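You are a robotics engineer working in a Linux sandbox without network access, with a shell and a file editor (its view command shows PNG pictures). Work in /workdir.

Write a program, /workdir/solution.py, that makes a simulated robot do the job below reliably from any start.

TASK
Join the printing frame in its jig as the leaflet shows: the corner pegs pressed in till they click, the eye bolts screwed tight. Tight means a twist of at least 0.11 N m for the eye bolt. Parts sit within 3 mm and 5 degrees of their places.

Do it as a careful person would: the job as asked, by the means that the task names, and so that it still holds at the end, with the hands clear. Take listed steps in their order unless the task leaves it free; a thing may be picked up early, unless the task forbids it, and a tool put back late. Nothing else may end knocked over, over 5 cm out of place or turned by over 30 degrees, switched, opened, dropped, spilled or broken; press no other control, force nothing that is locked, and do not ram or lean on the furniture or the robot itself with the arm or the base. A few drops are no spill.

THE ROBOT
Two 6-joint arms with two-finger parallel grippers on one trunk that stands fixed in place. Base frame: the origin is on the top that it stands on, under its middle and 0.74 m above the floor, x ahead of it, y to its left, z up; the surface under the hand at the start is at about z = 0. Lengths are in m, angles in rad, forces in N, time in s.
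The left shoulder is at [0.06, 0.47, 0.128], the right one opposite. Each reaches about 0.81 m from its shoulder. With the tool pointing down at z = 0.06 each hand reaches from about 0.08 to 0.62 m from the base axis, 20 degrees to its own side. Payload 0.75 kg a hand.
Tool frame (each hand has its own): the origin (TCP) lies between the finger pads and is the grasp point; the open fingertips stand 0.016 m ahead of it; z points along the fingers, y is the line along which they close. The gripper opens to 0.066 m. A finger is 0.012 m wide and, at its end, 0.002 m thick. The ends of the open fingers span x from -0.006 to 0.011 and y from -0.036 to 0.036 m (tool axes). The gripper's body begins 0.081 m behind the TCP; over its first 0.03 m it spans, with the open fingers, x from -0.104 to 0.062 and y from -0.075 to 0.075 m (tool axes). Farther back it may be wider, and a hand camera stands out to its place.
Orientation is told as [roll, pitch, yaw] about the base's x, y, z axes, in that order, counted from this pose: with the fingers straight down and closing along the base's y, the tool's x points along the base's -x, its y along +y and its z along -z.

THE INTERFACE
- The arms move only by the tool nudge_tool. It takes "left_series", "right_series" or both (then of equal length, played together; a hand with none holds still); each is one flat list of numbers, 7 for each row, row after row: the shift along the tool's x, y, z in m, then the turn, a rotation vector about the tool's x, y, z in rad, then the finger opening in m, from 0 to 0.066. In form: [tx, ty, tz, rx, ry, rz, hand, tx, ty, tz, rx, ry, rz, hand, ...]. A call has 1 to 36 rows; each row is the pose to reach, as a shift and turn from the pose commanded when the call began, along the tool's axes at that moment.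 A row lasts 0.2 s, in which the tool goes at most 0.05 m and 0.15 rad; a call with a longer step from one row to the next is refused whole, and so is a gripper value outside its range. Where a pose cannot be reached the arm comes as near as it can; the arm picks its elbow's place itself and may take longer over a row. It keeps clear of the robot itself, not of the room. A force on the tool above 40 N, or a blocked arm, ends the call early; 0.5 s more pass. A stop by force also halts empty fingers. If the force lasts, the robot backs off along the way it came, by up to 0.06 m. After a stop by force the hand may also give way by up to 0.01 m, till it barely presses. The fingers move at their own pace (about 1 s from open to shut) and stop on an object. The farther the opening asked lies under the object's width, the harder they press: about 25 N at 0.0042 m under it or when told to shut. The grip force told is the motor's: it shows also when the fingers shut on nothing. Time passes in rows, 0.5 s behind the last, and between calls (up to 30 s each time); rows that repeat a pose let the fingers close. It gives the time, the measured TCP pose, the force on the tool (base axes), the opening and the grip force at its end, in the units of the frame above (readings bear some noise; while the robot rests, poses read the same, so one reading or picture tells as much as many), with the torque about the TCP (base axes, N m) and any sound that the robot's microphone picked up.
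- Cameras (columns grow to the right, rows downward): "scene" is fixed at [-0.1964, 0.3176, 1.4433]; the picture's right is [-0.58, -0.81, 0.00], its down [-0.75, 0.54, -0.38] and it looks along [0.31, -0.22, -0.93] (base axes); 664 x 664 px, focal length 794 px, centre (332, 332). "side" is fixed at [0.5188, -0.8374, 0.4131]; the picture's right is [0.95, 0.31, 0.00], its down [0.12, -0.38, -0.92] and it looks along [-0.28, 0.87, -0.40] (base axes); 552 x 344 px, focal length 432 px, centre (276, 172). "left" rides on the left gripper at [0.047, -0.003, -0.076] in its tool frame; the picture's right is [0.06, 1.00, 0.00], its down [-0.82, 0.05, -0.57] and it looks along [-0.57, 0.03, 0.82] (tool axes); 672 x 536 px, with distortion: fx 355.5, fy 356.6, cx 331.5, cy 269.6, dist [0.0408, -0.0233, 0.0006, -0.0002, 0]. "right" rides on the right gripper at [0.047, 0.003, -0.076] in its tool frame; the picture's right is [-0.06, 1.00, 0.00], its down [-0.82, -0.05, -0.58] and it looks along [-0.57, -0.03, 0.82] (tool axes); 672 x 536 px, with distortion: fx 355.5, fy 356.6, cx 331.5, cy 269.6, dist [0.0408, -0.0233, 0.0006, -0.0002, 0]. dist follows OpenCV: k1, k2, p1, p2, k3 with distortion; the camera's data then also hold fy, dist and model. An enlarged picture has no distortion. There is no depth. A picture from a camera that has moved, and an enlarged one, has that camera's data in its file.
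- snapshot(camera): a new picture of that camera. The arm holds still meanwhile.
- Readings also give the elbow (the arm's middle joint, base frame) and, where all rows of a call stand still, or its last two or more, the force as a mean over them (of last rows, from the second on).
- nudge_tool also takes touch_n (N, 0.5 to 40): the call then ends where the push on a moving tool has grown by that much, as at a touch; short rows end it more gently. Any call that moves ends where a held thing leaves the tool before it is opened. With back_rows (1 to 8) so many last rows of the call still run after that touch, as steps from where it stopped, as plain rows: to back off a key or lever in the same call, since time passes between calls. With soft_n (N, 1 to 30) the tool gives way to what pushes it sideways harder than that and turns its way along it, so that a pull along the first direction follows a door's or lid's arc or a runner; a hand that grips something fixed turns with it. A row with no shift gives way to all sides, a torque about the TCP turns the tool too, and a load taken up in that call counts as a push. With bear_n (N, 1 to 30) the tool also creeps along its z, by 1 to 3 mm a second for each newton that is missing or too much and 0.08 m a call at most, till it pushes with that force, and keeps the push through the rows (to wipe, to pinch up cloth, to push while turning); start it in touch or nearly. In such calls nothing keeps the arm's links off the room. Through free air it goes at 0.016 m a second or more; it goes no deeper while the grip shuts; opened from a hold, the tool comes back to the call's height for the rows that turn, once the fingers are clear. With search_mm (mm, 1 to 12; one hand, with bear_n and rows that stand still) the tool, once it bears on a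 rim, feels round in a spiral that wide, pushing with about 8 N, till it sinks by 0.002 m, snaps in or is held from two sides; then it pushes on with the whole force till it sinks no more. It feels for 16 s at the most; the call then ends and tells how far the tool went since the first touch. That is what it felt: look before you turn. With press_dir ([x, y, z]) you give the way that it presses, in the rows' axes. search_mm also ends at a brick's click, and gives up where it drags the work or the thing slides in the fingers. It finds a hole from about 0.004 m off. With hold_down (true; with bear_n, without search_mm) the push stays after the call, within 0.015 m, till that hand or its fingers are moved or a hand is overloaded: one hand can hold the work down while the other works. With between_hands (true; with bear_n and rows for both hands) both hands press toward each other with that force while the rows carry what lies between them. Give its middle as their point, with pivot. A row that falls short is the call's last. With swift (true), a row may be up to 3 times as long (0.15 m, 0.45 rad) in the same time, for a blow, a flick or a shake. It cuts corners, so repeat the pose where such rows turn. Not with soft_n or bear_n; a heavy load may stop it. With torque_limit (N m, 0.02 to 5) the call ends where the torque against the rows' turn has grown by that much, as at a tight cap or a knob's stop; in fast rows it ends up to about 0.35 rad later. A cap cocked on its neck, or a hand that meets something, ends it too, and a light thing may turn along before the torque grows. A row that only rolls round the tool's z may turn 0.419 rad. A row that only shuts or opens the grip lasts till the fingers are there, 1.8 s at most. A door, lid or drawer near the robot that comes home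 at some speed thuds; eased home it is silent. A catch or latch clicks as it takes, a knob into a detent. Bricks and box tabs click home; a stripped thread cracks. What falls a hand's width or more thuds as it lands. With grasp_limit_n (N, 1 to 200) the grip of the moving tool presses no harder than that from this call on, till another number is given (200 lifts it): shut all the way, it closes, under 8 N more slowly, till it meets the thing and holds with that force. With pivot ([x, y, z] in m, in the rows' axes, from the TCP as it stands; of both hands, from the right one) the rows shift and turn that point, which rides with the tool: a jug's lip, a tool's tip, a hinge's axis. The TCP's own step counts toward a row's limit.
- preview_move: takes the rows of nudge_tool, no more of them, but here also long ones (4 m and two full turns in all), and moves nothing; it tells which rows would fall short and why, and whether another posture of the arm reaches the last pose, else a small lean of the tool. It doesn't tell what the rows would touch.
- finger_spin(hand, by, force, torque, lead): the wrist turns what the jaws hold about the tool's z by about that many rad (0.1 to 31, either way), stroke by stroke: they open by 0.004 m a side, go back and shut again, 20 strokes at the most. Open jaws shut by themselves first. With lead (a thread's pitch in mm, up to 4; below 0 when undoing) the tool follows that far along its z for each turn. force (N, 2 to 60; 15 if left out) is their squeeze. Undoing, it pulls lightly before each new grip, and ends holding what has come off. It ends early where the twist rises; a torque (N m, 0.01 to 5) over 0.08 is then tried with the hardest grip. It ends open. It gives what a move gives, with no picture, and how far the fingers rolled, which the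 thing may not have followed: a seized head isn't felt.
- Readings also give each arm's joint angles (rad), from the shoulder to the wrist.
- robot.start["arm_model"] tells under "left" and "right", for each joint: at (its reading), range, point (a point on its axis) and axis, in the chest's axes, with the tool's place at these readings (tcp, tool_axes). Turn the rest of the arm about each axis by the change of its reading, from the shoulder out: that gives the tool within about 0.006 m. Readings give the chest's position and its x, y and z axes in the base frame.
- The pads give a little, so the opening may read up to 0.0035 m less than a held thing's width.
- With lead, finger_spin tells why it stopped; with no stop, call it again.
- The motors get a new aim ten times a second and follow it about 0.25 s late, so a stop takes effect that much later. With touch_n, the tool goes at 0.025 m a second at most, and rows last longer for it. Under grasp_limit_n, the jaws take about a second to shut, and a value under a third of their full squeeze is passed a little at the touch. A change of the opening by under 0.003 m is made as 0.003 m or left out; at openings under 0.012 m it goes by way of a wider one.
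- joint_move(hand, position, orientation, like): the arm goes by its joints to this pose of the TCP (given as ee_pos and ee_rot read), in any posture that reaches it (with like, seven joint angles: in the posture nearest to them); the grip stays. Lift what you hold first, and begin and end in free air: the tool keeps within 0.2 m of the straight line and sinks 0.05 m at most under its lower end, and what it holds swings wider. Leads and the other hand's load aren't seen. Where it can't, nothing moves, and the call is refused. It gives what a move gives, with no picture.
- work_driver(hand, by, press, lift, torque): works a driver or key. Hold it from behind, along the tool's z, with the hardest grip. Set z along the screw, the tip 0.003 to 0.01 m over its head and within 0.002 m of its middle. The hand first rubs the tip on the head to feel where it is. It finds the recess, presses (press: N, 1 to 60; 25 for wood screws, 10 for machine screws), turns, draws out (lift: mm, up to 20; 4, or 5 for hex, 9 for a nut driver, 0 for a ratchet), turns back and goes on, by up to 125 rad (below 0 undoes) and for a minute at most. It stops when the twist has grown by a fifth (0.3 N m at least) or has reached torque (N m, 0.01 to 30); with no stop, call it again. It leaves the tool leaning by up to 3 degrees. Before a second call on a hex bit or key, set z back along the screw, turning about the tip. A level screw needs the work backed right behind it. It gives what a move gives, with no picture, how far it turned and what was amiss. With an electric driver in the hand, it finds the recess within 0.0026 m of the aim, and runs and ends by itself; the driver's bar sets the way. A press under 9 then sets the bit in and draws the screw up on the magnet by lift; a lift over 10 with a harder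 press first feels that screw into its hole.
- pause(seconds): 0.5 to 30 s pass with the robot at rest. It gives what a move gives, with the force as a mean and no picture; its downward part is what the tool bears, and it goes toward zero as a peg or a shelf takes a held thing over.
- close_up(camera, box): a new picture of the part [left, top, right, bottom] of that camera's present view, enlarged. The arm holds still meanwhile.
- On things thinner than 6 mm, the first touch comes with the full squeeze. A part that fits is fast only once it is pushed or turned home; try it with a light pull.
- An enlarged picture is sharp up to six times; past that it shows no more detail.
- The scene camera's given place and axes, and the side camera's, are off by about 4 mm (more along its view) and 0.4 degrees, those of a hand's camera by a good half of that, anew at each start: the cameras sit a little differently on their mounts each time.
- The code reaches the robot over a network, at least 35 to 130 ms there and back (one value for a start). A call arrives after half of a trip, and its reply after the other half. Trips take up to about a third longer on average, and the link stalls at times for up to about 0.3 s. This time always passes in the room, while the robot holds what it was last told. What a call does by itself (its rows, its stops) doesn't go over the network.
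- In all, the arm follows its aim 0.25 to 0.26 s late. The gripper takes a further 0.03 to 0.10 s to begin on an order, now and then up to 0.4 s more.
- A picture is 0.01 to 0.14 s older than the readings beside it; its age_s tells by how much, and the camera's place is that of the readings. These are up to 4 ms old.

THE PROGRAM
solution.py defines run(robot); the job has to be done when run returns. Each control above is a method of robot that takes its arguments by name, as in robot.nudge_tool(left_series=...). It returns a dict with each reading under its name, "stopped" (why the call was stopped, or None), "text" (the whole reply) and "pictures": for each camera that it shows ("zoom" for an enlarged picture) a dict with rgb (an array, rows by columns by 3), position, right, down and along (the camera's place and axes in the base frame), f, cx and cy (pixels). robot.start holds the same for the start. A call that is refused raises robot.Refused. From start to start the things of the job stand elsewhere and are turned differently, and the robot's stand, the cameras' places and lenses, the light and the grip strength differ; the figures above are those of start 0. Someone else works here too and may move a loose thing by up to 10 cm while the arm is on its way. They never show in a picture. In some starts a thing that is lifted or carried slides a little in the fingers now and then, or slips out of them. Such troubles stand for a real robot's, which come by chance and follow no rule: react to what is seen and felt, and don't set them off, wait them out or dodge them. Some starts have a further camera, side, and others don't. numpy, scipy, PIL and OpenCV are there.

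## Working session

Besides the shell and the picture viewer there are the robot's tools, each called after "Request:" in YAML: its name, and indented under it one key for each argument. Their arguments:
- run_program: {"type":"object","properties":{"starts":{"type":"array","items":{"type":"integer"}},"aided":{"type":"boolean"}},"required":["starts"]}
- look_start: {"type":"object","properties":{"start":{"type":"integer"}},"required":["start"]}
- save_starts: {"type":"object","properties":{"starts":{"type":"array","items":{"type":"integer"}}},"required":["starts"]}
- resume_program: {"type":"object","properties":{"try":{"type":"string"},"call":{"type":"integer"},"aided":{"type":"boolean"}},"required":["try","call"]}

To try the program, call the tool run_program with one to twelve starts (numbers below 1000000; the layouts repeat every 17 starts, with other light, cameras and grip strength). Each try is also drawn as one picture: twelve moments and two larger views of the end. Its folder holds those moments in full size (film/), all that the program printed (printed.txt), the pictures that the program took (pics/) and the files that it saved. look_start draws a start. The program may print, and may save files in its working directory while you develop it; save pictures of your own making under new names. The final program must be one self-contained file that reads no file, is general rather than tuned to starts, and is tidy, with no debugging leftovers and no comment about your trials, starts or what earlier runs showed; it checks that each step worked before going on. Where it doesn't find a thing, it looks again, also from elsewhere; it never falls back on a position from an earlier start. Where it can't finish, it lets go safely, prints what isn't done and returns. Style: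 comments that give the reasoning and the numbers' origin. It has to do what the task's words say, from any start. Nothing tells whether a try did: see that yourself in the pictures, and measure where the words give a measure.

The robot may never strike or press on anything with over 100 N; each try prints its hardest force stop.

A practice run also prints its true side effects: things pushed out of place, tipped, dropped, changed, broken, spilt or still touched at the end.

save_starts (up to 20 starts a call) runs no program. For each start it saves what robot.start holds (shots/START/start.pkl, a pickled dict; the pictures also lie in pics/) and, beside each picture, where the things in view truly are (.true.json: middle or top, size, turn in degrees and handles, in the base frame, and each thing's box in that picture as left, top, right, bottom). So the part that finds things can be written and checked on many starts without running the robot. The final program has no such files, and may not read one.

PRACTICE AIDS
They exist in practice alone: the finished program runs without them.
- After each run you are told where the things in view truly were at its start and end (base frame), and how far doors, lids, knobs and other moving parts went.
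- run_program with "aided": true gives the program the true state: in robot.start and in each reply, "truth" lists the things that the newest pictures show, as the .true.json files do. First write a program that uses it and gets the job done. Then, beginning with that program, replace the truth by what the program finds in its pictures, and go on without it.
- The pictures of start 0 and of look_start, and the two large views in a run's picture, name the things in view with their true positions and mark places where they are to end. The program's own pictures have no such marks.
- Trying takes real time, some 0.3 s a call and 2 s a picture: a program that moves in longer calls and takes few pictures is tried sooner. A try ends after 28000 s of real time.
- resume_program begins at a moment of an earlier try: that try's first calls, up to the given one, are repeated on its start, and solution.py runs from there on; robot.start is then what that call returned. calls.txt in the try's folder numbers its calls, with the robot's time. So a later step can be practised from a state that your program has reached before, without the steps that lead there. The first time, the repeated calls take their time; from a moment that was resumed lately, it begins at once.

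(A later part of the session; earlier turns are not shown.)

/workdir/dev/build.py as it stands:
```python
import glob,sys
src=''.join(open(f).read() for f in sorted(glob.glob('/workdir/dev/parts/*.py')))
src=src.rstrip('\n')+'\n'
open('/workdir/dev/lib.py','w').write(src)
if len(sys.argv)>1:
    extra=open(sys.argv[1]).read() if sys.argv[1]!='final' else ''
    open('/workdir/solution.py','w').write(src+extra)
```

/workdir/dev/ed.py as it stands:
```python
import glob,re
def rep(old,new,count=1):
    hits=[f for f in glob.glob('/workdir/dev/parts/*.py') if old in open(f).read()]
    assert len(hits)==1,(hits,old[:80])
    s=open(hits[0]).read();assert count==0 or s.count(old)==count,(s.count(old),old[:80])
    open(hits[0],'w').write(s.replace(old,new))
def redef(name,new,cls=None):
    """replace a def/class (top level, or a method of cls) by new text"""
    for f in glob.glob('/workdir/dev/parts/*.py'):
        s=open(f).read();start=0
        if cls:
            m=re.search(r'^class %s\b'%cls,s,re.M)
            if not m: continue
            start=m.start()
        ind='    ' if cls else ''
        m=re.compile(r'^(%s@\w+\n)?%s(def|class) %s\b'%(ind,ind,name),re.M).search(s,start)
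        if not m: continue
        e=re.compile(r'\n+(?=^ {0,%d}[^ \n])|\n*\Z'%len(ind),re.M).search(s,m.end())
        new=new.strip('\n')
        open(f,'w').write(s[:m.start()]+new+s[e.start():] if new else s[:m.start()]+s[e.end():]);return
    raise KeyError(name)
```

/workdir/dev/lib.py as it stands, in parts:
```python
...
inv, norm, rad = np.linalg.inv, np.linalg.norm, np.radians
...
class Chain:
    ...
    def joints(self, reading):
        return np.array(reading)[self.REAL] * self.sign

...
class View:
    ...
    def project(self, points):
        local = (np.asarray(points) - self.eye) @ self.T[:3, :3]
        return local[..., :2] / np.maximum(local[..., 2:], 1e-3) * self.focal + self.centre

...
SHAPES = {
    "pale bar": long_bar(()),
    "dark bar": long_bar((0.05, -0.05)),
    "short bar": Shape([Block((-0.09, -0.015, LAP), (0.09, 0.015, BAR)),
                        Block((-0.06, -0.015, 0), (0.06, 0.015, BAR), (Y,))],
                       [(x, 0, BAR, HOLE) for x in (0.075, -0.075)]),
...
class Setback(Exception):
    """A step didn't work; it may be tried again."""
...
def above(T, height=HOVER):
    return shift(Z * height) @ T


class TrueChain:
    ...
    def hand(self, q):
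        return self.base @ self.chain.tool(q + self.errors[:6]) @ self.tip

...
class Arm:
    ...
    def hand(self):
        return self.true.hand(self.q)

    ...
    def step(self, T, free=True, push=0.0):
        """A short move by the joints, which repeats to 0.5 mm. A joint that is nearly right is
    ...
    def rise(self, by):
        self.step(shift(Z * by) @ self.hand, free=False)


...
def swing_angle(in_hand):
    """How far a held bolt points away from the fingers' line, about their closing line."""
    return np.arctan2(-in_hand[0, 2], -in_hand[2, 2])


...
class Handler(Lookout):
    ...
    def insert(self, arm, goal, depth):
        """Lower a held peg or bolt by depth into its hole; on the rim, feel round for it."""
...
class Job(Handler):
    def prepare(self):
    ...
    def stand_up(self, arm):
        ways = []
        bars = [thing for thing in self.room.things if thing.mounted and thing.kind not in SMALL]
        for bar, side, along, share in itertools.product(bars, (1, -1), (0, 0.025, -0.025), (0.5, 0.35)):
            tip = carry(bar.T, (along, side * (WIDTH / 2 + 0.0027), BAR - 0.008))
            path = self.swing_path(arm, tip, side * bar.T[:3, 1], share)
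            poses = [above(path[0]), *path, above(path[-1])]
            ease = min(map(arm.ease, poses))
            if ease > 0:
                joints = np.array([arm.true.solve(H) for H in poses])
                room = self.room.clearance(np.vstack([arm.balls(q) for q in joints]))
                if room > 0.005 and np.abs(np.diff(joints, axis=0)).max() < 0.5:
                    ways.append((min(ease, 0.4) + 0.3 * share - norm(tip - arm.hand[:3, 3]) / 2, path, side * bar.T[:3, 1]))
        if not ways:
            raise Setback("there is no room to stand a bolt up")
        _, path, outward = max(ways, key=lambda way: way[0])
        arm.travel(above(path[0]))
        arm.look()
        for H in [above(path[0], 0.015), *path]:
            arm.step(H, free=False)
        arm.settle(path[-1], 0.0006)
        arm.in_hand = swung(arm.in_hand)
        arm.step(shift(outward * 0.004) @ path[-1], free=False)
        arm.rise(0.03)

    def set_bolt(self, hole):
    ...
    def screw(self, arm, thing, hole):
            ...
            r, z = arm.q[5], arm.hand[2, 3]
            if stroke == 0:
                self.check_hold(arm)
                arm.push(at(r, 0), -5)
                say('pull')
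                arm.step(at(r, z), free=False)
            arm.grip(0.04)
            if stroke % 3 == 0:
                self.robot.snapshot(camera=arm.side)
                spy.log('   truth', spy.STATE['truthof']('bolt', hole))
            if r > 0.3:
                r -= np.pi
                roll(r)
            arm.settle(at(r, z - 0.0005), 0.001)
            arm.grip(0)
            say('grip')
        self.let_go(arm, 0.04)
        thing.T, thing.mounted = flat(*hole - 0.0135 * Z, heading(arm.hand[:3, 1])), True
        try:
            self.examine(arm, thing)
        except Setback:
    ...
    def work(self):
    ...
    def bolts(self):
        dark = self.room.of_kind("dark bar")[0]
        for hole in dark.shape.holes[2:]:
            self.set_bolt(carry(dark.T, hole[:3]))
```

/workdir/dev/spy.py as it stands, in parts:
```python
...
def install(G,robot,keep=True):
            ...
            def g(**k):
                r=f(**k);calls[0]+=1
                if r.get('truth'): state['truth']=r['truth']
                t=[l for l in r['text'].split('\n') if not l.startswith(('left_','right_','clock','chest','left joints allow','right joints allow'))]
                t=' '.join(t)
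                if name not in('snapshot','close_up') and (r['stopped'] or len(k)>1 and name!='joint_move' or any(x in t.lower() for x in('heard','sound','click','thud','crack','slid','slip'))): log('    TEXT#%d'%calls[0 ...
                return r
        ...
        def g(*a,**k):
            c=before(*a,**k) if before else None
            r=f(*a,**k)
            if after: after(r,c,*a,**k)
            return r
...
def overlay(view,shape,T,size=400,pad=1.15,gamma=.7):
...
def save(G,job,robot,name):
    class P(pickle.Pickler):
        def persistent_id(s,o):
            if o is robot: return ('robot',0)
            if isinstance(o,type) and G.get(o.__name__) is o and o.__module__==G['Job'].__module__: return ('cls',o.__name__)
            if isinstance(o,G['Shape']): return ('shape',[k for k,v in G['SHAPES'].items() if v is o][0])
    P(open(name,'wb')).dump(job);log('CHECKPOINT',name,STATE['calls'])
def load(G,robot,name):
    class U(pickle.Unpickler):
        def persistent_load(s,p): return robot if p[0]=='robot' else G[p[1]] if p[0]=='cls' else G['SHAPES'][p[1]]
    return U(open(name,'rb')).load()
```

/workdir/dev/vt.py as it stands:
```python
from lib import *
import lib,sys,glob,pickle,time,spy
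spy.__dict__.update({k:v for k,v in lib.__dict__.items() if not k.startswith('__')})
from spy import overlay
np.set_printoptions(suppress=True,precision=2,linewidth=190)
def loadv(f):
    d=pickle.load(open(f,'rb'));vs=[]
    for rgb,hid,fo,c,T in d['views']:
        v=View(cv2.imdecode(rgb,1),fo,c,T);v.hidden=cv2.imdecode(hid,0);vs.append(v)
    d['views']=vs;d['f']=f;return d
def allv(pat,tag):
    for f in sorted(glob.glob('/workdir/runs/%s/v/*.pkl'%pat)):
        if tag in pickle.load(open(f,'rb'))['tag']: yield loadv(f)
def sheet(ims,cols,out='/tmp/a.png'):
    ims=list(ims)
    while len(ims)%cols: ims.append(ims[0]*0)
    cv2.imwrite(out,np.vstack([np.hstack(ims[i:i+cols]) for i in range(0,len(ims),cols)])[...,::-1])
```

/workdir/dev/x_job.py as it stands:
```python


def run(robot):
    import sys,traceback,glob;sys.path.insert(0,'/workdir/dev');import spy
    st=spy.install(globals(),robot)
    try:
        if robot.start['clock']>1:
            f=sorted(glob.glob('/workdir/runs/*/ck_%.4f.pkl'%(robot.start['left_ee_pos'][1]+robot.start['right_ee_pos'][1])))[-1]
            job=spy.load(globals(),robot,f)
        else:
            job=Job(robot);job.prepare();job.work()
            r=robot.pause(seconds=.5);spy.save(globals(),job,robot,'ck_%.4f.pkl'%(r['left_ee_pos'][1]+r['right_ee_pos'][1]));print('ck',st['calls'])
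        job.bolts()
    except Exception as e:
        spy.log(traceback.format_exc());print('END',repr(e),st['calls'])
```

```bash
cd /workdir/dev && sed -n '/CHECKPOINT/,$p' ../runs/023_start9/log.txt | grep -v innov | sed 's/  */ /g' | cut -c1-170 | sed -n 1,150p
```

```text
CHECKPOINT ck_0.3066.pkl [426]
 #426 SET_BOLT
 #426 TAKE bolt [416.2 55. 8.3] cpu 38
 #428 travel left [409.4 49.4 47.5] tilt 0.00
 #430 step l z47.5 [-0.4 -0.8 0.2 0.3 -1.2 -5.6] F [-3.3 2.9 -0.9] w41.5 
 examine bolt [ 0.7 0.1 -1.8 -34.3 58.8 -18.5] merit 1.22 1.00 n 2 v 30
 #433 step l z26.3 [-0.1 -0. 0.4 1.5 0.6 1.9] F [-0.6 -0.5 0.8] w41.5 
 #434 step l z20.3 [-0.4 0.4 -0.6 1.2 2.8 1.2] F [ 0.7 -0.6 1.3] w41.5 
 #435 step l z14.6 [-0.2 0.2 -0.8 1.1 2.9 1.6] F [-0.2 0.3 1.2] w41.5 *
 #436 step l z9.5 [ 0.1 -0.3 0.1 1.2 0.9 2.1] F [0.9 0.1 0.8] w41.5 *
 #437 step l z4.3 [-0.1 -0. 0. -1. 2. 1.5] F [ 0.5 -1. 1.3] w41.5 *
 lower left 0.0
 #438 step l z1.3 [-0.3 0.3 -0.5 -1.1 2.1 1.1] F [1.3 0.4 1. ] w41.5 
 #439 step l z1.3 [ 1.8 -0.7 2.3 -3.3 -7.2 1. ] F [-1.8 2.4 -0.6] w41.5 
 #440 step l z1.3 [-1.1 -0.4 -0.4 -3.1 3. 0. ] F [ 0.1 -1. 0.9] w41.5 
 #441 step l z1.3 [ 0.2 0.5 0.3 3.3 -1.6 -0.8] F [-2.7 3.1 -0.3] w41.5 
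 #442 step l z1.3 [ 1.1 -1.8 0.3 -5.6 -4.2 -1.1] F [ 2.1 -2.7 -0.4] w41.5 
 #443 step l z1.3 [-0.4 0.2 -0.4 -0.8 -1.9 -1.1] F [ 3.3 -2.6 -0.7] w41.5 
 #444 step l z1.3 [-0.6 0.4 0.4 -0.9 0.2 -1. ] F [-2. 2.4 0.3] w41.5 
 #445 grip 0.0 -> 27.7 33.2 moved [ 0.4 -0.5 -0.2 0. -0. 0.1]
 #446 step l z13.6 [ 0. -0.1 -2. 2.1 1. -0.8] F [ 0.9 -0.2 -2.2] w27.7 *
 #447 step l z46.3 [-0. 0.1 -1.7 1.8 0.6 -1. ] F [-0.1 -0.2 -1.8] w27.7 
 took left 0.028 tilts 0.07 0.00 to [138. -0.3 12.1]
 #447 LAY_DOWN
 #447 travel left [130. 29.7 46.8] tilt 0.00
 #450 step l z46.8 [ 0.1 -1. 0.1 -0.7 0.2 -1. ] F [-0.6 2.4 -0.6] w27.7 
 #451 step l z21.8 [-0.2 -0.6 0.5 -3.6 0.1 -0.7] F [-0.1 -0.7 0.7] w27.7 
 #452 step l z18.9 [-0.3 0. 0. -1.7 -0.3 -1. ] F [0.2 0. 0.7] w27.7 *
 #453 step l z15.5 [-0.1 -0.3 -0.2 -3.7 0.5 0.6] F [-0.6 -0.2 0.3] w27.7 *
 #454 step l z12.1 [-0.4 0.3 -0.8 3.9 1.2 0.4] F [-0.5 1.4 0.4] w27.7 *
 #455 step l z8.6 [-0.2 -0.8 0.1 0.7 1.4 0.1] F [-0.3 -0.6 0.3] w27.7 *
 #456 step l z5.2 [-0.4 -0.1 -0.3 0.7 1.6 -0.4] F [ 0. -0.1 1. ] w27.7 *
 #457 step l z1.8 [-0.6 0.5 -0.1 2.5 1.2 -0.6] F [0.7 1. 4.4] w27.7 *
 lower left -0.1
 #457 LET_GO
 #458 grip 38.0 -> 36.8 0.0 moved [ 0. -0.2 -0.7 1.9 -0.7 0. ]
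 #459 step l z9.0 [ 0. -0.2 -0.9 5.5 3. 0.8] F [-0.2 0.2 -1.8] w37.5 *
 #460 step l z21.0 [ 0.2 0.2 -0.7 6.6 2. 0.1] F [ 0.1 0.8 -1.6] w37.5 *
 #461 step l z46.0 [ 0.7 0.4 -0.4 3.6 -2.5 1.8] F [ 0.8 0.1 -1.5] w37.5 *
 examine bolt [ -0.8 -0.8 -0.7 42.3 -41.3 38.4] merit 1.15 1.00 n 1 v 31
 #463 TAKE bolt [131.5 20.5 6.9] cpu 41
 #465 travel right [129.6 26.6 46.8] tilt 0.00
 #467 step r z46.8 [ 0.3 0.8 -0.8 -2.4 -0.8 -6.2] F [-0.8 -3.5 0.1] w42.5 
 examine bolt [ 0.2 -0.2 -0.1 15.1 25.1 -25. ] merit 1.10 1.00 n 1 v 32
 #470 step r z26.8 [-0.2 0.1 -0.6 -4.8 -1.5 -0.1] F [-0.1 0.4 1.7] w42.5 
 #471 step r z20.8 [-0.3 -0.6 -0.5 2.3 -3.2 1.5] F [0.5 1.2 1.3] w42.5 
 #472 step r z15.2 [ 0.3 0.1 0.1 0.6 -1.8 0.3] F [-0.3 0. 0.6] w42.5 *
 #473 step r z10.0 [0.3 0.2 0.3 0.9 0.3 1. ] F [0. 1. 1.] w42.5 *
 #474 step r z4.8 [ 0.4 -0.3 -0.8 -1. -0.5 0.7] F [0.3 1.5 0.7] w42.5 *
 lower left -0.8
 #475 step r z1.8 [ 0.4 0.2 -0.1 0.8 0.1 0.6] F [0.6 0.3 0.7] w42.5 
 #476 step r z1.8 [ 0.5 -0.5 -0.3 -4.8 -2. 0.7] F [ 0.5 0.9 -0.6] w42.5 
 #477 step r z1.8 [-0.6 -0.1 -0.3 -1. 4.7 0.5] F [ 0.2 0.6 -0.8] w42.5 
 #478 step r z1.8 [ 1.1 -0.4 -0.1 -2.2 -3.1 0.7] F [-0.1 2.4 0.3] w42.5 
 #479 step r z1.8 [ 0.3 -0.1 -0.5 -2. -0.9 0.6] F [ 0.9 0.7 -0.6] w42.5 
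 #480 grip 0.0 -> 28.0 32.9 moved [-1.5 0.1 0.4 1. 5.8 -2.1]
 #481 step r z13.7 [ -0.1 -1.3 -2.6 -10.1 1.6 1.5] F [-0.2 -0.3 -1.9] w28.0 *
 #482 step r z46.8 [ 0.6 -1.6 -1.8 -4.9 -3.5 2.8] F [-0.6 0. -1.2] w28.0 
 took right 0.028 tilts 0.03 1.74 to [352.9 -93.6 36. ]
 in hand [ 0.5 -0.3 -2. 11.5 59.5 -13.8] merit 1.18 0.90 n 2 v 33
 #484 STAND_UP
 #484 travel right [252.6 -18.8 88.1] tilt 0.89
 #486 step r z88.1 [-0.5 0.2 -1.9 -1.7 4.4 -2.7] F [ 0.5 3.7 -1.3] w28.0 
 #488 step r z58.1 [ 0.9 -0.1 1. 1.5 2.1 2.3] F [-0.5 1.3 1.2] w28.0 *
 #489 step r z43.1 [ 0.2 -0. 0. -2.4 1.9 0.7] F [0.2 1.3 1.2] w28.0 *
 #490 step r z45.1 [ 1. -1.3 -1.3 0.5 4.7 -7. ] F [ 0.3 -0.3 -1.5] w28.0 *
 #491 step r z47.0 [ 1.1 -0.7 -1.5 3.7 1.8 -3. ] F [-0.2 1.2 -0.4] w28.0 *
 #492 step r z48.7 [ 0.3 -1.3 -0.5 -0.5 -1.4 -3. ] F [-0.5 0.8 -0.8] w28.0 *
 #493 step r z50.2 [ 0.7 -1.6 -0.3 -5.8 -1.8 -6.4] F [ 0. 0.6 -1.3] w28.0 *
 #494 step r z51.4 [ 0.6 -1.7 -0.4 -5.1 0.3 -1.8] F [ 0.7 -0.5 -2.1] w28.0 *
 #495 step r z52.5 [ 1.2 -0.9 0.5 -1.3 -0.9 -4.1] F [-0.9 -2. -0.6] w28.0 *
 #496 step r z53.3 [ 1.1 -1.2 0.9 0.3 -1.3 -7.8] F [-0.9 -2.8 0.1] w28.0 *
 #497 step r z53.8 [ 1.1 -1.6 0.1 -1.4 -3.1 -1.4] F [-2.4 -2.5 -1.1] w28.0 *
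 #498 step r z54.1 [ 1.3 -1.1 0.6 -0.4 -1.1 -6.5] F [-0.5 -3.3 -0.5] w28.0 *
 #499 step r z54.1 [ 1.1 -0.6 0.8 1.5 1. -4.5] F [-0.8 -3.5 0. ] w28.0 
 #500 step r z54.1 [-0.8 -0.1 0.1 -2.3 -1.4 2.5] F [ 0. -1.2 0.6] w28.0 
 #501 step r z54.1 [ 0.1 -0.2 0. -2.5 0.6 -1.4] F [ 0.7 0.6 -1. ] w28.0 
 #502 step r z54.1 [ 1. -0.5 0. -0.5 0.5 -1.4] F [-0.6 -3.3 -0.3] w28.0 *
 #503 step r z84.1 [-0.2 -0.2 -0.2 -7.1 2.7 0.8] F [-0.4 0.6 -0.8] w28.0 *
 #503 travel right [355.2 -92.6 83.7] tilt 0.00
 #505 step r z83.7 [ 1. -0.7 -1. 2.2 -4.8 -4. ] F [0.8 1.3 0.9] w28.0 
 in hand [ 1.4 -0.1 2.3 0.5 422.2 -2.5] merit 0.85 0.91 n 22 v 34
 bolt in hand [10.5 -1. 26.8] axis [-409.7 16.5 -912.1] eye [-2.5 -0.4 -2.1]
 #508 step r z69.8 [-0. 0.7 0.7 0.2 1. -1.1] F [ 1.8 2.6 -0.3] w28.0 
 #509 step r z65.8 [-0.1 0.8 1. 3.3 -0.8 -1.4] F [-0.3 0.6 0.2] w28.0 
 #510 step r z65.8 [-0.2 -0.7 0.2 -2.5 -0.5 0.7] F [-1.1 -0.7 -0.1] w28.0 
 #511 step r z65.8 [-0.5 -0.3 0.2 -0.7 0.5 -1.3] F [ 0.4 0.7 -0.8] w28.0 
 #512 step r z65.8 [ 0.2 0.5 -0.3 -4.4 3.1 -1.1] F [-1.4 -2.2 -0.1] w28.0 
 #513 step r z65.8 [ 0.1 0.5 -1.2 -1.6 0. -1.3] F [ 2.4 2.7 -0.2] w28.0 
 #514 step r z65.8 [-0.1 -1.4 0.2 -1.6 0. -3.3] F [ 2.1 1.9 -0.7] w28.0 
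 #515 step r z65.8 [ 0.1 -1.3 0.5 -2.2 2.9 2.8] F [-1.5 -2.9 -0.1] w28.0 
 #516 step r z64.9 [-0. -0. -0.4 -1.7 2.1 2.7] F [ 0.8 -0.7 0.4] w28.0 *
 #517 step r z63.5 [-0.3 -0.7 -1.1 -2.5 -0.6 0.5] F [0.8 1.4 0.1] w28.0 *
 #518 step r z62.1 [-0.6 -0. 0.3 0.1 0.8 0.5] F [0.1 1.4 0.1] w28.0 *
 #519 step r z60.7 [-0.9 0.1 0.2 -0.5 3.9 0.4] F [0. 0.7 0.5] w28.0 *
 #520 step r z59.3 [ 0.8 -0.5 0.4 -4.7 -2.8 -1.5] F [ 0.1 -0.3 0.8] w28.0 *
 #521 step r z57.9 [-0.3 0.1 0.5 1. -0.9 -1.8] F [0.9 1.4 0.1] w28.0 *
 #522 step r z56.5 [-0.6 0.5 0.3 0.9 1.1 4.1] F [ 0.2 -1.1 0. ] w28.0 *
 #523 step r z55.1 [ 0.1 -0.3 -0. 1.8 1.6 0. ] F [0.1 0.1 0.5] w28.0 *
 #524 step r z53.7 [-0.3 -0.6 -0.8 -8.8 -4.1 7.2] F [-1.2 -1.8 0.9] w28.0 *
 #525 step r z52.3 [-0. -0. 0.2 -0. 0.7 -0. ] F [1.2 0.8 0.7] w28.0 *
 #526 step r z50.8 [-0.4 -0.3 -0.2 0.9 -1.1 -0.2] F [-0.1 0.1 0.4] w28.0 *
 lower left -0.2
 depth 12.2
 in hand [ -1.2 -0.2 1.5 -8.3 -30.7 13.8] merit 0.88 0.92 n 22 v 35
 #528 SCREW
 #529 push3 r z50.8 [ -2.3 -3.1 -3.9 -14.2 7.1 0.1] F [-1.5 -2.1 -0.5] w28.0 *
 push roll -2.727 aim -2.728 [-2.3 -3.1 11. ] F [-1.5 -2.1 -0.5] M [ 5. -1. 0.] w 28.0
 TEXT#530 
 turn roll -1.409 aim -1.400 [-1.2 -5. 11.1] F [-1.3 -1. 0.6] M [-6. 0. 0.] w 28.0
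 #531 push4 r z47.1 [-2.1 -1.2 -4.3 -8.1 6.2 1. ] F [0.4 0. 0.4] w28.0 *
 push roll -1.404 aim -1.403 [-2.1 -1.2 6.8] F [0.4 0. 0.4] M [-9. 2. 4.] w 28.0
 TEXT#532 
 turn roll -0.002 aim 0.000 [-6.2 -3. 2.8] F [-2.2 -2.3 -0.1] M [ 5. -5. -1.] w 28.0
 #533 push4 r z38.9 [ -2.7 -1.2 -1.5 -11.3 4.1 5.8] F [-1.6 -0.2 10.6] w28.0 *
 push roll -0.001 aim -0.002 [-2.7 -1.2 1.3] F [-1.6 -0.2 10.6] M [ 2. 9. -2.] w 28.0
 TEXT#534 
 turn roll 1.384 aim 1.400 [-4.8 2.6 0.7] F [-1.1 0.1 11.5] M [3. 9. 6.] w 28.0
 #535 push4 r z36.7 [-4.9 2.7 0. -3.9 7.2 4.8] F [-2.4 0.3 12. ] w28.0 *
 push roll 1.388 aim 1.383 [-4.9 2.7 0.7] F [-2.4 0.3 12. ] M [ 3. 6. -3.] w 28.0
 TEXT#536 
 turn roll 2.740 aim 2.750 [2.4 3.6 0.9] F [ 3.1 5.2 11.5] M [0. 5. 1.] w 28.0
 #537 push4 r z36.9 [ 0.9 1.6 0.3 1.8 -1.9 -0.3] F [ 2.9 4.5 11.3] w28.0 *
 push roll 2.743 aim 2.741 [0.9 1.6 1.2] F [ 2.9 4.5 11.3] M [ 11. -17. 3.] w 28.0
 in hand [ 0. -0. 0. -0. -0. -0.] merit 0.00 0.00 n 22 v 36
 #540 push-5 r z37.1 [ 0.6 2.3 5.9 7. -8.2 1.9] F [ 1.4 1.9 -1.9] w28.0 *
 pull roll 2.746 aim 2.746 [0.6 2.3 7. ] F [ 1.4 1.9 -1.9] M [ 8. -4. 0.] w 28.0
 #541 step r z37.2 [ 0.4 1.1 1.3 2.9 -0.8 -1.4] F [0.1 0.7 1.4] w28.0 *
 #542 grip 40.0 -> 40.2 0.1 moved [-0.6 -0.9 -1. -0.4 2.1 1.9]
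 truth (array([361., -93., 43.]), array([8.1, 0.6, 7. ]), -19.0, 100)
 TEXT#544 stops so far: 1 stopped in row 8 (right hand): the arm was blocked; the commanded pose is now the measured one
 #545 step r z36.7 [ 0.4 -0.5 0.3 -1.8 -4. 2.1] F [-1.7 -0.6 0.7] w40.2 
 #546 grip 0.0 -> 0.1 25.5 moved [ 0.6 0.2 0.2 -3.3 -4.3 4.2]
 grip roll -0.397 aim -0.400 [ 1. -0.3 1.2] F [-1.1 -1.8 0.1] M [ 6. 0. -1.] w 0.1
 #547 push1 r z37.2 [-0.1 -0.5 -0.8 -2.1 2.3 1.9] F [1. 1.8 5. ] w0.1 *
 push roll -0.398 aim -0.394 [-0.1 -0.5 0.4] F [1. 1.8 5. ] M [-3. 0. 4.] w 0.1
 TEXT#548 stops so far: 1
 turn roll 2.744 aim 2.750 [-2.3 4.5 0.3] F [-0.5 1.5 5.4] M [ 4. -3. 5.] w 0.1
 #549 grip 40.0 -> 39.8 0.1 moved [-7.2 3.4 0.6 -2.1 11.1 7.9]
 TEXT#550 stops so far: 2 stopped in row 8 (right hand): the arm was blocked; the commanded pose is now the measured one
 #551 step r z35.8 [-0.1 -0.4 0.3 -4.3 -5.3 3.1] F [ 1.7 2.6 -0.3] w40.2 
 #552 grip 0.0 -> 0.1 26.1 moved [ 0. -0.1 0.2 -0. -0.2 5. ]
 grip roll -0.399 aim -0.399 [-0.1 -0.5 0.3] F [ 2. 2.4 -0.1] M [-4. 5. 0.] w 0.1
 #553 push1 r z36.3 [-1.2 -0.1 0. 0.1 2.7 2.2] F [-2.5 -3. 1.4] w0.1 *
 push roll -0.399 aim -0.396 [-1.3 -0.1 0.3] F [-2.5 -3. 1.4] M [ 1. -3. 6.] w 0.1
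 TEXT#554 stops so far: 2
 turn roll 2.746 aim 2.750 [-0.8 4. 0.2] F [-1.8 -0.4 2. ] M [-1. 8. 0.] w 0.1
 #555 grip 40.0 -> 40.0 0.1 moved [-2.1 2.8 0.2 3.3 -3. 5. ]
 TEXT#556 stops so far: 3 stopped in row 8 (right hand): the arm was blocked; the commanded pose is now the measured one
 TEXT#557 stops so far: 4 stopped (right hand): the arm was blocked; the commanded pose is now the measured one
```

```bash
cd /workdir/dev && cat > t_v.py <<'E'
from vt import *
ims=[]
for a in sys.argv[1:]:
    if 'start' in a: run=glob.glob('/workdir/runs/*'+a)[0];continue
    d=loadv(run+'/v/%03d.pkl'%int(a));v=d['views'][0]
    c=v.project(d['H'][:3,3]).astype(int);im=cv2.resize(v.rgb[c[1]-90:c[1]+70,c[0]-80:c[0]+80],(480,480),interpolation=cv2.INTER_CUBIC)
    ims.append(np.vstack([(255*(im/255.)**.7).astype('u1'),overlay(v,SHAPES[d['tag'][3:]],d['T'],480,1.2)]))
sheet(ims,len(ims))
E
./py t_v.py 023_start9 33 34 35
```

```text
(no output)
```

View /tmp/a.png

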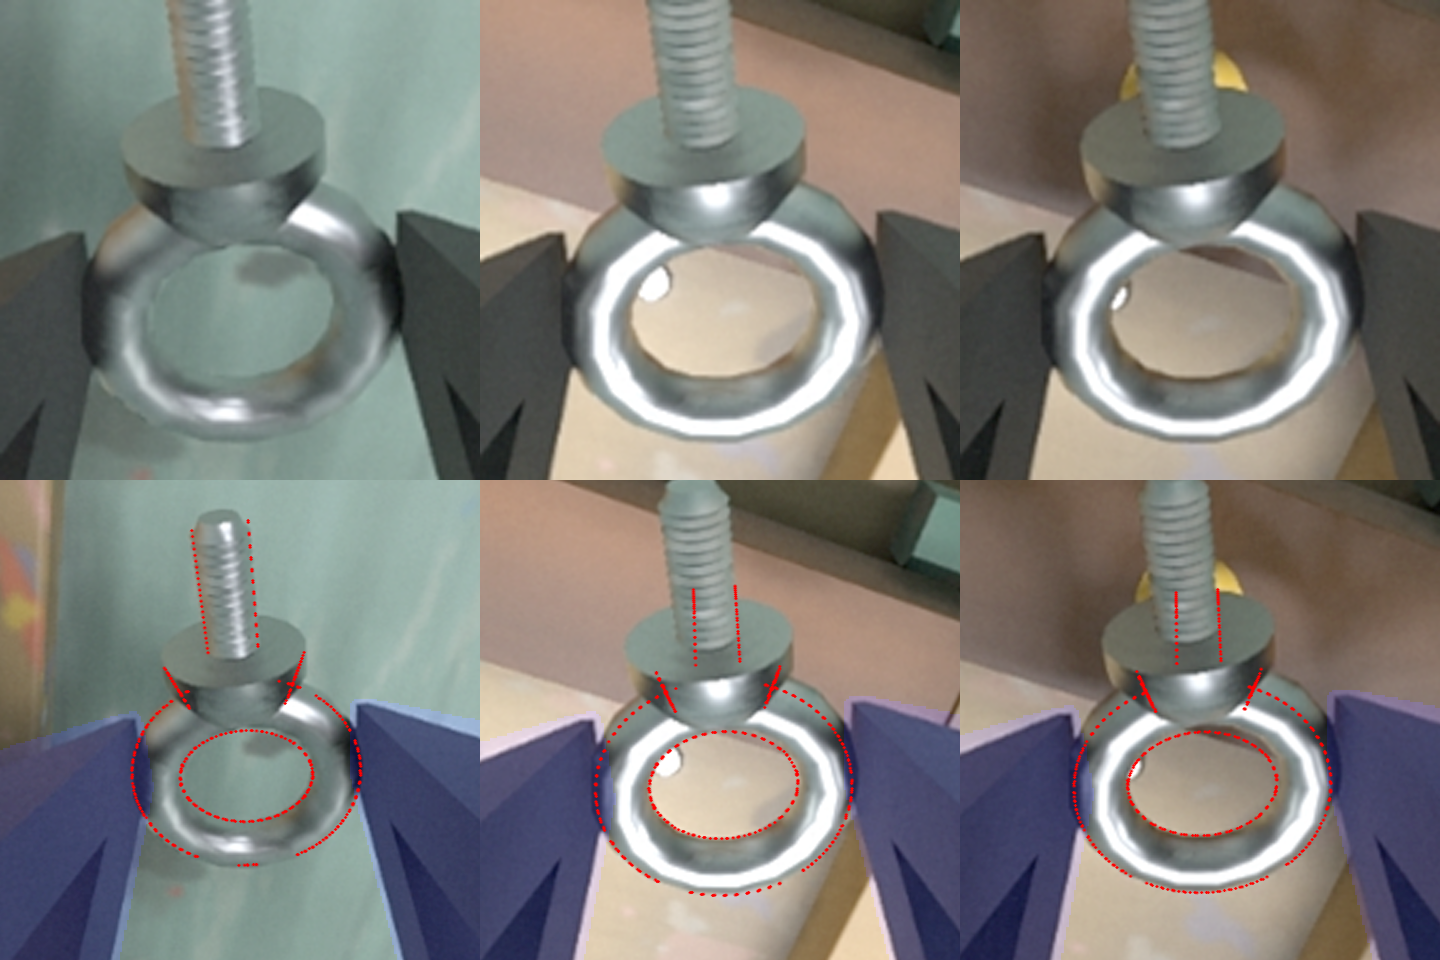

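```bash
cd /workdir/dev && cat > e_tmp.py <<'E'
from ed import *
rep('''        for H in [above(path[0], 0.015), *path]:
            arm.step(H, free=False)
''','''        for H in [above(path[0], 0.015), *path]:
            arm.step(H, free=False)
            self.robot.snapshot(camera=arm.side)
''')
rep('''        arm.rise(0.03)
''','''        self.robot.snapshot(camera=arm.side)
        arm.rise(0.03)
        self.robot.snapshot(camera=arm.side)
        raise Setback('x')
''')
E
./py e_tmp.py; ./py build.py x_job.py; sed -n 424,428p ../runs/023_start9/calls.txt | cut -c1-150
```

```text
424 492.6 s joint_move
425 492.7 s snapshot
426 494.1 s pause
427 498.1 s nudge_tool
428 501.5 s nudge_tool
```

Request:
resume_program:
  try: "023_start9"
  call: 426
  aided: true

```text
start 9: the program ran to its end; ended at 494 s after 0 calls; force stops 0; side effects: none; picture: runs/024_start9/film.png
truly, at the start (base frame, m): pale long bar middle [0.118, 0.153, 0.012], turned -6.0 degrees; dark long bar middle [0.307, 0.26, 0.012], turned 0.0 degrees; short bar middle [0.508, -0.348, 0.012], turned 36.0 degrees; short bar middle [0.221, -0.297, 0.012], turned 169.0 degrees; corner peg middle [0.118, -0.206, 0.008], turned -72.0 degrees; corner peg middle [0.159, -0.35, 0.008], turned -136.0 degrees; corner peg middle [0.359, -0.28, 0.008], turned 0.0 degrees; corner peg middle [0.392, -0.504, 0.008], turned -31.0 degrees; eye bolt middle [0.173, 0.364, 0.007], turned -78.0 degrees; eye bolt middle [0.423, 0.048, 0.007], turned -52.0 degrees; frame leaflet middle [0.576, 0.049, 0.133], turned -94.0 degrees; peg holder middle [0.285, -0.42, 0.015], turned -90.0 degrees; eye bolt holder middle [0.285, 0.32, 0.012], turned -90.0 degrees
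truly, at the end (base frame, m): pale long bar middle [0.209, -0.051, 0.024], turned -90.0 degrees; dark long bar middle [0.359, -0.051, 0.024], turned 90.0 degrees; short bar middle [0.284, -0.156, 0.024], turned -90.0 degrees; short bar middle [0.284, 0.054, 0.024], turned 90.0 degrees; corner peg middle [0.209, 0.054, 0.031], turned -52.0 degrees; corner peg middle [0.359, -0.156, 0.031], turned 143.0 degrees; corner peg middle [0.359, 0.054, 0.031], turned 172.0 degrees; corner peg middle [0.209, -0.156, 0.031], turned 131.0 degrees; eye bolt middle [0.173, 0.364, 0.007], turned -78.0 degrees; eye bolt middle [0.423, 0.048, 0.007], turned -52.0 degrees; eye bolt holder middle [0.285, 0.32, 0.012], turned -90.0 degrees; peg holder middle [0.285, -0.42, 0.015], turned -90.0 degrees; frame leaflet middle [0.576, 0.049, 0.133], turned -94.0 degrees
END IndexError('list index out of range') [0]
```

```bash
cd /workdir/dev && cat > x_job.py <<'E'


def run(robot):
    import sys,traceback,glob;sys.path.insert(0,'/workdir/dev');import spy
    st=spy.install(globals(),robot)
    key=lambda r:r['left_ee_pos'][1]+r['right_ee_pos'][1]
    try:
        if robot.start['clock']>1:
            f=min(glob.glob('/workdir/runs/*/ck_*.pkl'),key=lambda f:abs(float(f.split('ck_')[1][:-4])-key(robot.start)));print(f,key(robot.start))
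            job=spy.load(globals(),robot,f)
        else:
            job=Job(robot);job.prepare();job.work()
            r=robot.pause(seconds=.5);spy.save(globals(),job,robot,'ck_%.4f.pkl'%key(r));print('ck',st['calls'])
        job.bolts()
    except Exception as e:
        spy.log(traceback.format_exc());print('END',repr(e),st['calls'])
E
./py build.py x_job.py
```

```text
(no output)
```

Request:
resume_program:
  try: "023_start9"
  call: 426

```text
start 9: the program ran to its end; ended at 599 s after 93 calls; force stops 0; side effects: sf eye1 is still touched; picture: runs/025_start9/film.png
truly, at the start (base frame, m): pale long bar middle [0.118, 0.153, 0.012], turned -6.0 degrees; dark long bar middle [0.307, 0.26, 0.012], turned 0.0 degrees; short bar middle [0.508, -0.348, 0.012], turned 36.0 degrees; short bar middle [0.221, -0.297, 0.012], turned 169.0 degrees; corner peg middle [0.118, -0.206, 0.008], turned -72.0 degrees; corner peg middle [0.159, -0.35, 0.008], turned -136.0 degrees; corner peg middle [0.359, -0.28, 0.008], turned 0.0 degrees; corner peg middle [0.392, -0.504, 0.008], turned -31.0 degrees; eye bolt middle [0.173, 0.364, 0.007], turned -78.0 degrees; eye bolt middle [0.423, 0.048, 0.007], turned -52.0 degrees; frame leaflet middle [0.576, 0.049, 0.133], turned -94.0 degrees; peg holder middle [0.285, -0.42, 0.015], turned -90.0 degrees; eye bolt holder middle [0.285, 0.32, 0.012], turned -90.0 degrees
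truly, at the end (base frame, m): pale long bar middle [0.209, -0.051, 0.024], turned -90.0 degrees; dark long bar middle [0.359, -0.051, 0.024], turned 90.0 degrees; short bar middle [0.284, -0.156, 0.024], turned -90.0 degrees; short bar middle [0.284, 0.054, 0.024], turned 90.0 degrees; corner peg middle [0.209, 0.054, 0.031], turned -52.0 degrees; corner peg middle [0.359, -0.156, 0.031], turned 143.0 degrees; corner peg middle [0.359, 0.054, 0.031], turned 172.0 degrees; corner peg middle [0.209, -0.156, 0.031], turned 131.0 degrees; eye bolt middle [0.173, 0.364, 0.007], turned -78.0 degrees; eye bolt middle [0.227, -0.027, 0.08], turned 89.0 degrees; eye bolt holder middle [0.285, 0.32, 0.012], turned -90.0 degrees; frame leaflet middle [0.576, 0.049, 0.133], turned -94.0 degrees; peg holder middle [0.285, -0.42, 0.015], turned -90.0 degrees
/workdir/runs/023_start9/ck_0.3066.pkl 0.30679999999999996
END Setback('x') [93]
```

```bash
cd /workdir/dev && cat > pc.py <<'E'
import sys,glob,cv2,numpy as np
run=glob.glob('/workdir/runs/*'+sys.argv[1])[0]
fs=sorted(f for f in glob.glob(run+'/pics/*.*g') if 'right' in f or 'left' in f)
fs=eval('fs['+sys.argv[2]+']');print([f.split('/')[-1] for f in fs])
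x0,y0,x1,y1=map(int,sys.argv[3].split(',')) if len(sys.argv)>3 else (240,90,440,290)
c=int(sys.argv[4]) if len(sys.argv)>4 else 4;w=1200//c
ims=[(255*(cv2.resize(cv2.imread(f)[y0:y1,x0:x1],(w,w*(y1-y0)//(x1-x0)),interpolation=cv2.INTER_CUBIC)/255.)**.7).astype('u1') for f in fs]
while len(ims)%c: ims.append(ims[0]*0)
cv2.imwrite('/tmp/a.png',np.vstack([np.hstack(ims[i:i+c]) for i in range(0,len(ims),c)]))
E
./py pc.py 025_start9 -13: 240,70,440,270 5
```

```text
['534_right.png', '536_right.png', '538_right.png', '540_right.png', '542_right.png', '544_right.png', '546_right.png', '548_right.png', '550_right.png', '552_right.png', '554_right.png', '563_right.png', '565_right.png']
```

View /tmp/a.png

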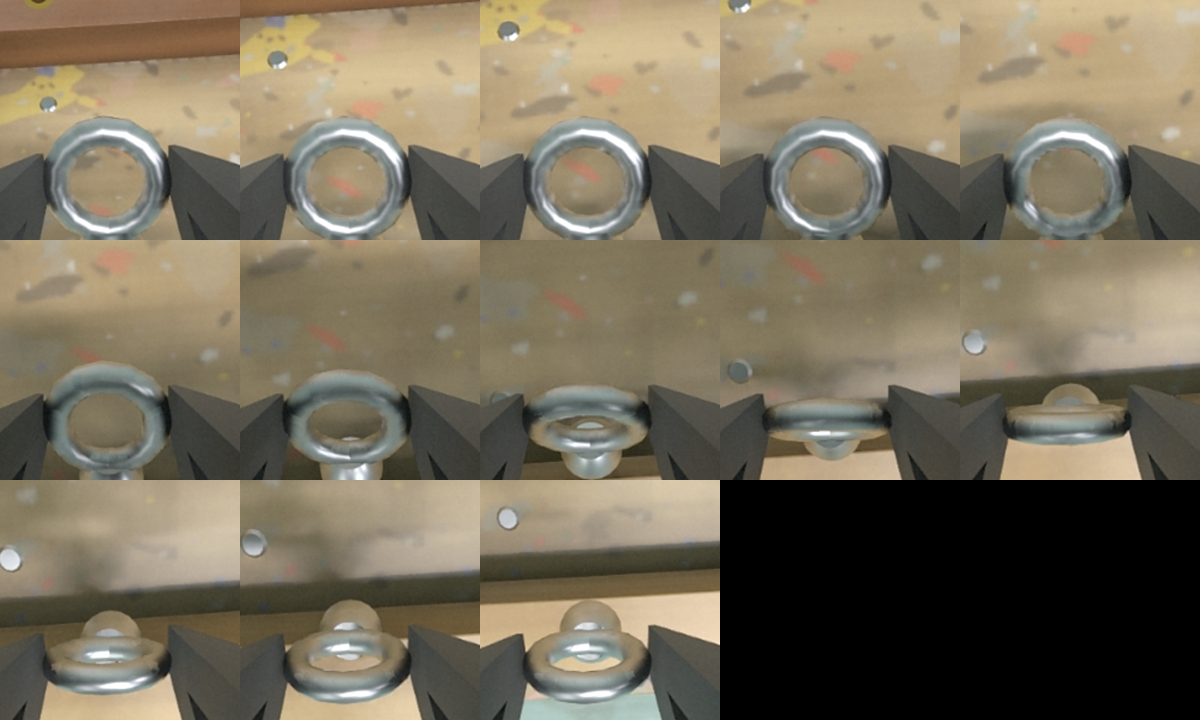

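```bash
cd /workdir/dev && sed -n '/took right/,$p' ../runs/025_start9/log.txt | grep -v innov | sed 's/  */ /g' | cut -c1-130 | head -30; cat > t_tmp.py <<'E'
from vt import *
class R: pass
G=dict(lib.__dict__);job=spy.load(G,R(),'/workdir/runs/023_start9/ck_0.3066.pkl')
d=loadv('/workdir/runs/023_start9/v/033.pkl');g=inv(d['H'])@d['T'];print(swing_angle(g),g[:3,3]*1e3)
a=job.arms[1];D=np.loadtxt('/workdir/runs/023_start9/joints.txt')
for t in job.room.things: print(t.kind,t.middle*1e3,t.mounted)
for i,r in enumerate(D):
    H=a.true.hand(r[26:32])
    if r[0]==0 and norm(H[:3,3]-(.2526,-.0188,.086))<.004: break
for r in D[i:i+18]:
    H=a.true.hand(r[26:32]);print(H[:3,3]*1e3,H[:3,2],(H@g)[:3,3]*1e3)
E
./py t_tmp.py
```

```text
 took right 0.028 tilts 0.02 1.77 to [352.9 -93.6 36. ]
 in hand [ 1.3 -0.1 -1.1 -2.2 61.7 1.6] merit 1.46 0.91 n 2 v 4
 #58 STAND_UP
 #58 travel right [252.4 -19.2 92. ] tilt 0.85
 #61 step r z92.0 [ 0.7 -0.6 -0.9 -5.4 -1. 1.2] F [-0.3 3. -1.4] w28.2 
 #63 step r z62.0 [-0. 0.1 0.1 3. 2.8 0.5] F [0. 0.2 0.7] w28.2 *
 #65 step r z47.0 [-0.1 0.5 0.5 -0.6 3.5 2. ] F [-0.3 0.8 1.5] w28.2 *
 #67 step r z49.0 [ 0.7 -0.5 -1.6 -3.6 -0.8 -4.3] F [ 0.4 0.2 -2.2] w28.2 *
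 #69 step r z50.8 [ 3.8 -1.8 -1.3 1.6 -0.5 -14.9] F [ 1.3 0.4 -1.9] w28.2 *
 #71 step r z52.3 [ 5.3 -1.9 -0.2 0.1 -4.6 -11.6] F [ 1.7 1. -2.1] w28.2 *
 #73 step r z53.5 [ 6.3 -3.3 0.6 0.9 -3.4 -12.6] F [ 2. 0.8 -1.6] w28.2 *
 #75 step r z54.4 [ 5.2 -2.7 0.2 0.1 -3.4 -10.2] F [ 0.6 -3. 0.2] w28.2 *
 #77 step r z55.1 [ 4.4 -1.9 0.1 -1.6 -6.3 -6.4] F [ 0.6 -4.1 0.2] w28.2 *
 #79 step r z55.4 [ 4.4 -2.2 0.2 -2.6 -3.8 -10.2] F [ 1. -2.9 -1.1] w28.2 *
 #81 step r z55.4 [ 5.7 -1.8 -0.3 -3.7 -7.2 -10. ] F [ 0.3 -2.3 0.8] w28.2 *
 #83 step r z55.4 [ 5. -1.6 -0.1 -2.1 -3.2 -7. ] F [ 2.4 3. -0.4] w28.2 
 #84 step r z55.4 [ 3.4 -1.7 0.2 -2.1 -3.2 -5. ] F [ 3. 3.5 -0.2] w28.2 
 #85 step r z55.4 [ 1.8 -0.8 0.2 -1.4 -0.1 -5. ] F [ 0.9 -1.2 -1.1] w28.2 
 #86 step r z55.4 [ 1.4 -0.1 0.1 -0.9 -5.1 -0. ] F [ 1.9 0.6 -1.1] w28.2 
 #87 step r z55.4 [ 0.8 -0.1 0.2 0.9 -3. 1. ] F [ 1.6 0.9 -0.6] w28.2 
 #88 step r z55.4 [ 0.7 -0.1 0.3 0.7 -0.9 -1. ] F [ 1.6 -0.7 -0.6] w28.2 
 #89 step r z55.4 [ 0.7 -0.1 0.3 0.7 -0.9 -1. ] F [ 2.1 1.5 -0.6] w28.2 
 #90 step r z55.4 [-1.9 0.1 -0.5 -4.5 1.3 6.1] F [-1.4 -2.7 0.1] w28.2 *
 #92 step r z85.0 [-0.8 0.1 -0.4 -2. 2.1 3.7] F [-0.3 1.5 -0.7] w28.2 *
Traceback (most recent call last):
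 File "solution.py", line 1989, in run
 job.bolts()
 ~~~~~~~~~^^
 File "solution.py", line 1975, in bolts
 self.set_bolt(carry(dark.T, hole[:3]))
1.7807347898096406 [ 29.25  -0.79 -12.19]
bolt holder [277.27 327.41  12.  ] False
peg holder [ 279.67 -414.69   15.  ] False
bolt [165.18 370.46   8.33] False
bolt [416.23  54.98   8.32] False
dark bar [353.16 -43.6   24.  ] True
pale bar [203.07 -44.23  24.  ] True
short bar [277.01  60.93  24.  ] True
short bar [ 277.78 -149.6    24.  ] True
peg [352.01  61.31  31.  ] True
peg [202.02  60.56  31.  ] True
peg [ 352.78 -148.8    31.  ] True
peg [ 202.79 -150.39   31.  ] True
[252.09 -18.82  86.21] [ 0.77 -0.   -0.63] [224.14 -19.61  71.28]
[253.48 -19.12  59.15] [ 0.78  0.   -0.63] [225.57 -20.    44.14]
[252.76 -19.05  43.22] [ 0.78  0.   -0.63] [224.86 -19.94  28.21]
[250.54 -20.31  43.93] [ 0.71 -0.   -0.71] [221.25 -20.94  31.83]
[247.34 -19.71  45.63] [ 0.64  0.   -0.77] [217.02 -20.42  36.39]
[243.09 -20.29  48.32] [ 0.56 -0.   -0.83] [212.03 -21.05  42.03]
[239.77 -20.66  49.99] [ 0.48 -0.01 -0.88] [208.24 -21.33  46.78]
[235.84 -20.77  51.19] [ 0.39 -0.   -0.92] [204.15 -21.56  51.18]
[232.5  -19.92  53.06] [ 0.29 -0.   -0.96] [200.96 -20.64  56.14]
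[228.34 -20.26  54.29] [ 0.2  -0.   -0.98] [197.25 -20.87  60.46]
[224.22 -20.72  54.07] [ 0.1  -0.   -0.99] [193.88 -21.52  63.22]
[220.25 -20.15  54.86] [ 0. -0. -1.] [190.99 -20.8   67.02]
[220.03 -19.72  55.08] [-0.  0. -1.] [190.79 -20.46  67.3 ]
[218.12 -19.21  54.34] [ 0. -0. -1.] [188.86 -20.11  66.5 ]
[219.01 -19.3   54.25] [-0. -0. -1.] [189.76 -20.07  66.47]
[223.99 -19.57  54.27] [-0. -0. -1.] [194.74 -20.37  66.48]
[223.79 -19.82  84.09] [-0.   -0.01 -1.  ] [194.58 -20.56  96.38]
[356.16 -93.54  82.8 ] [ 0.  0. -1.] [382.88 -81.77  95.14]
```

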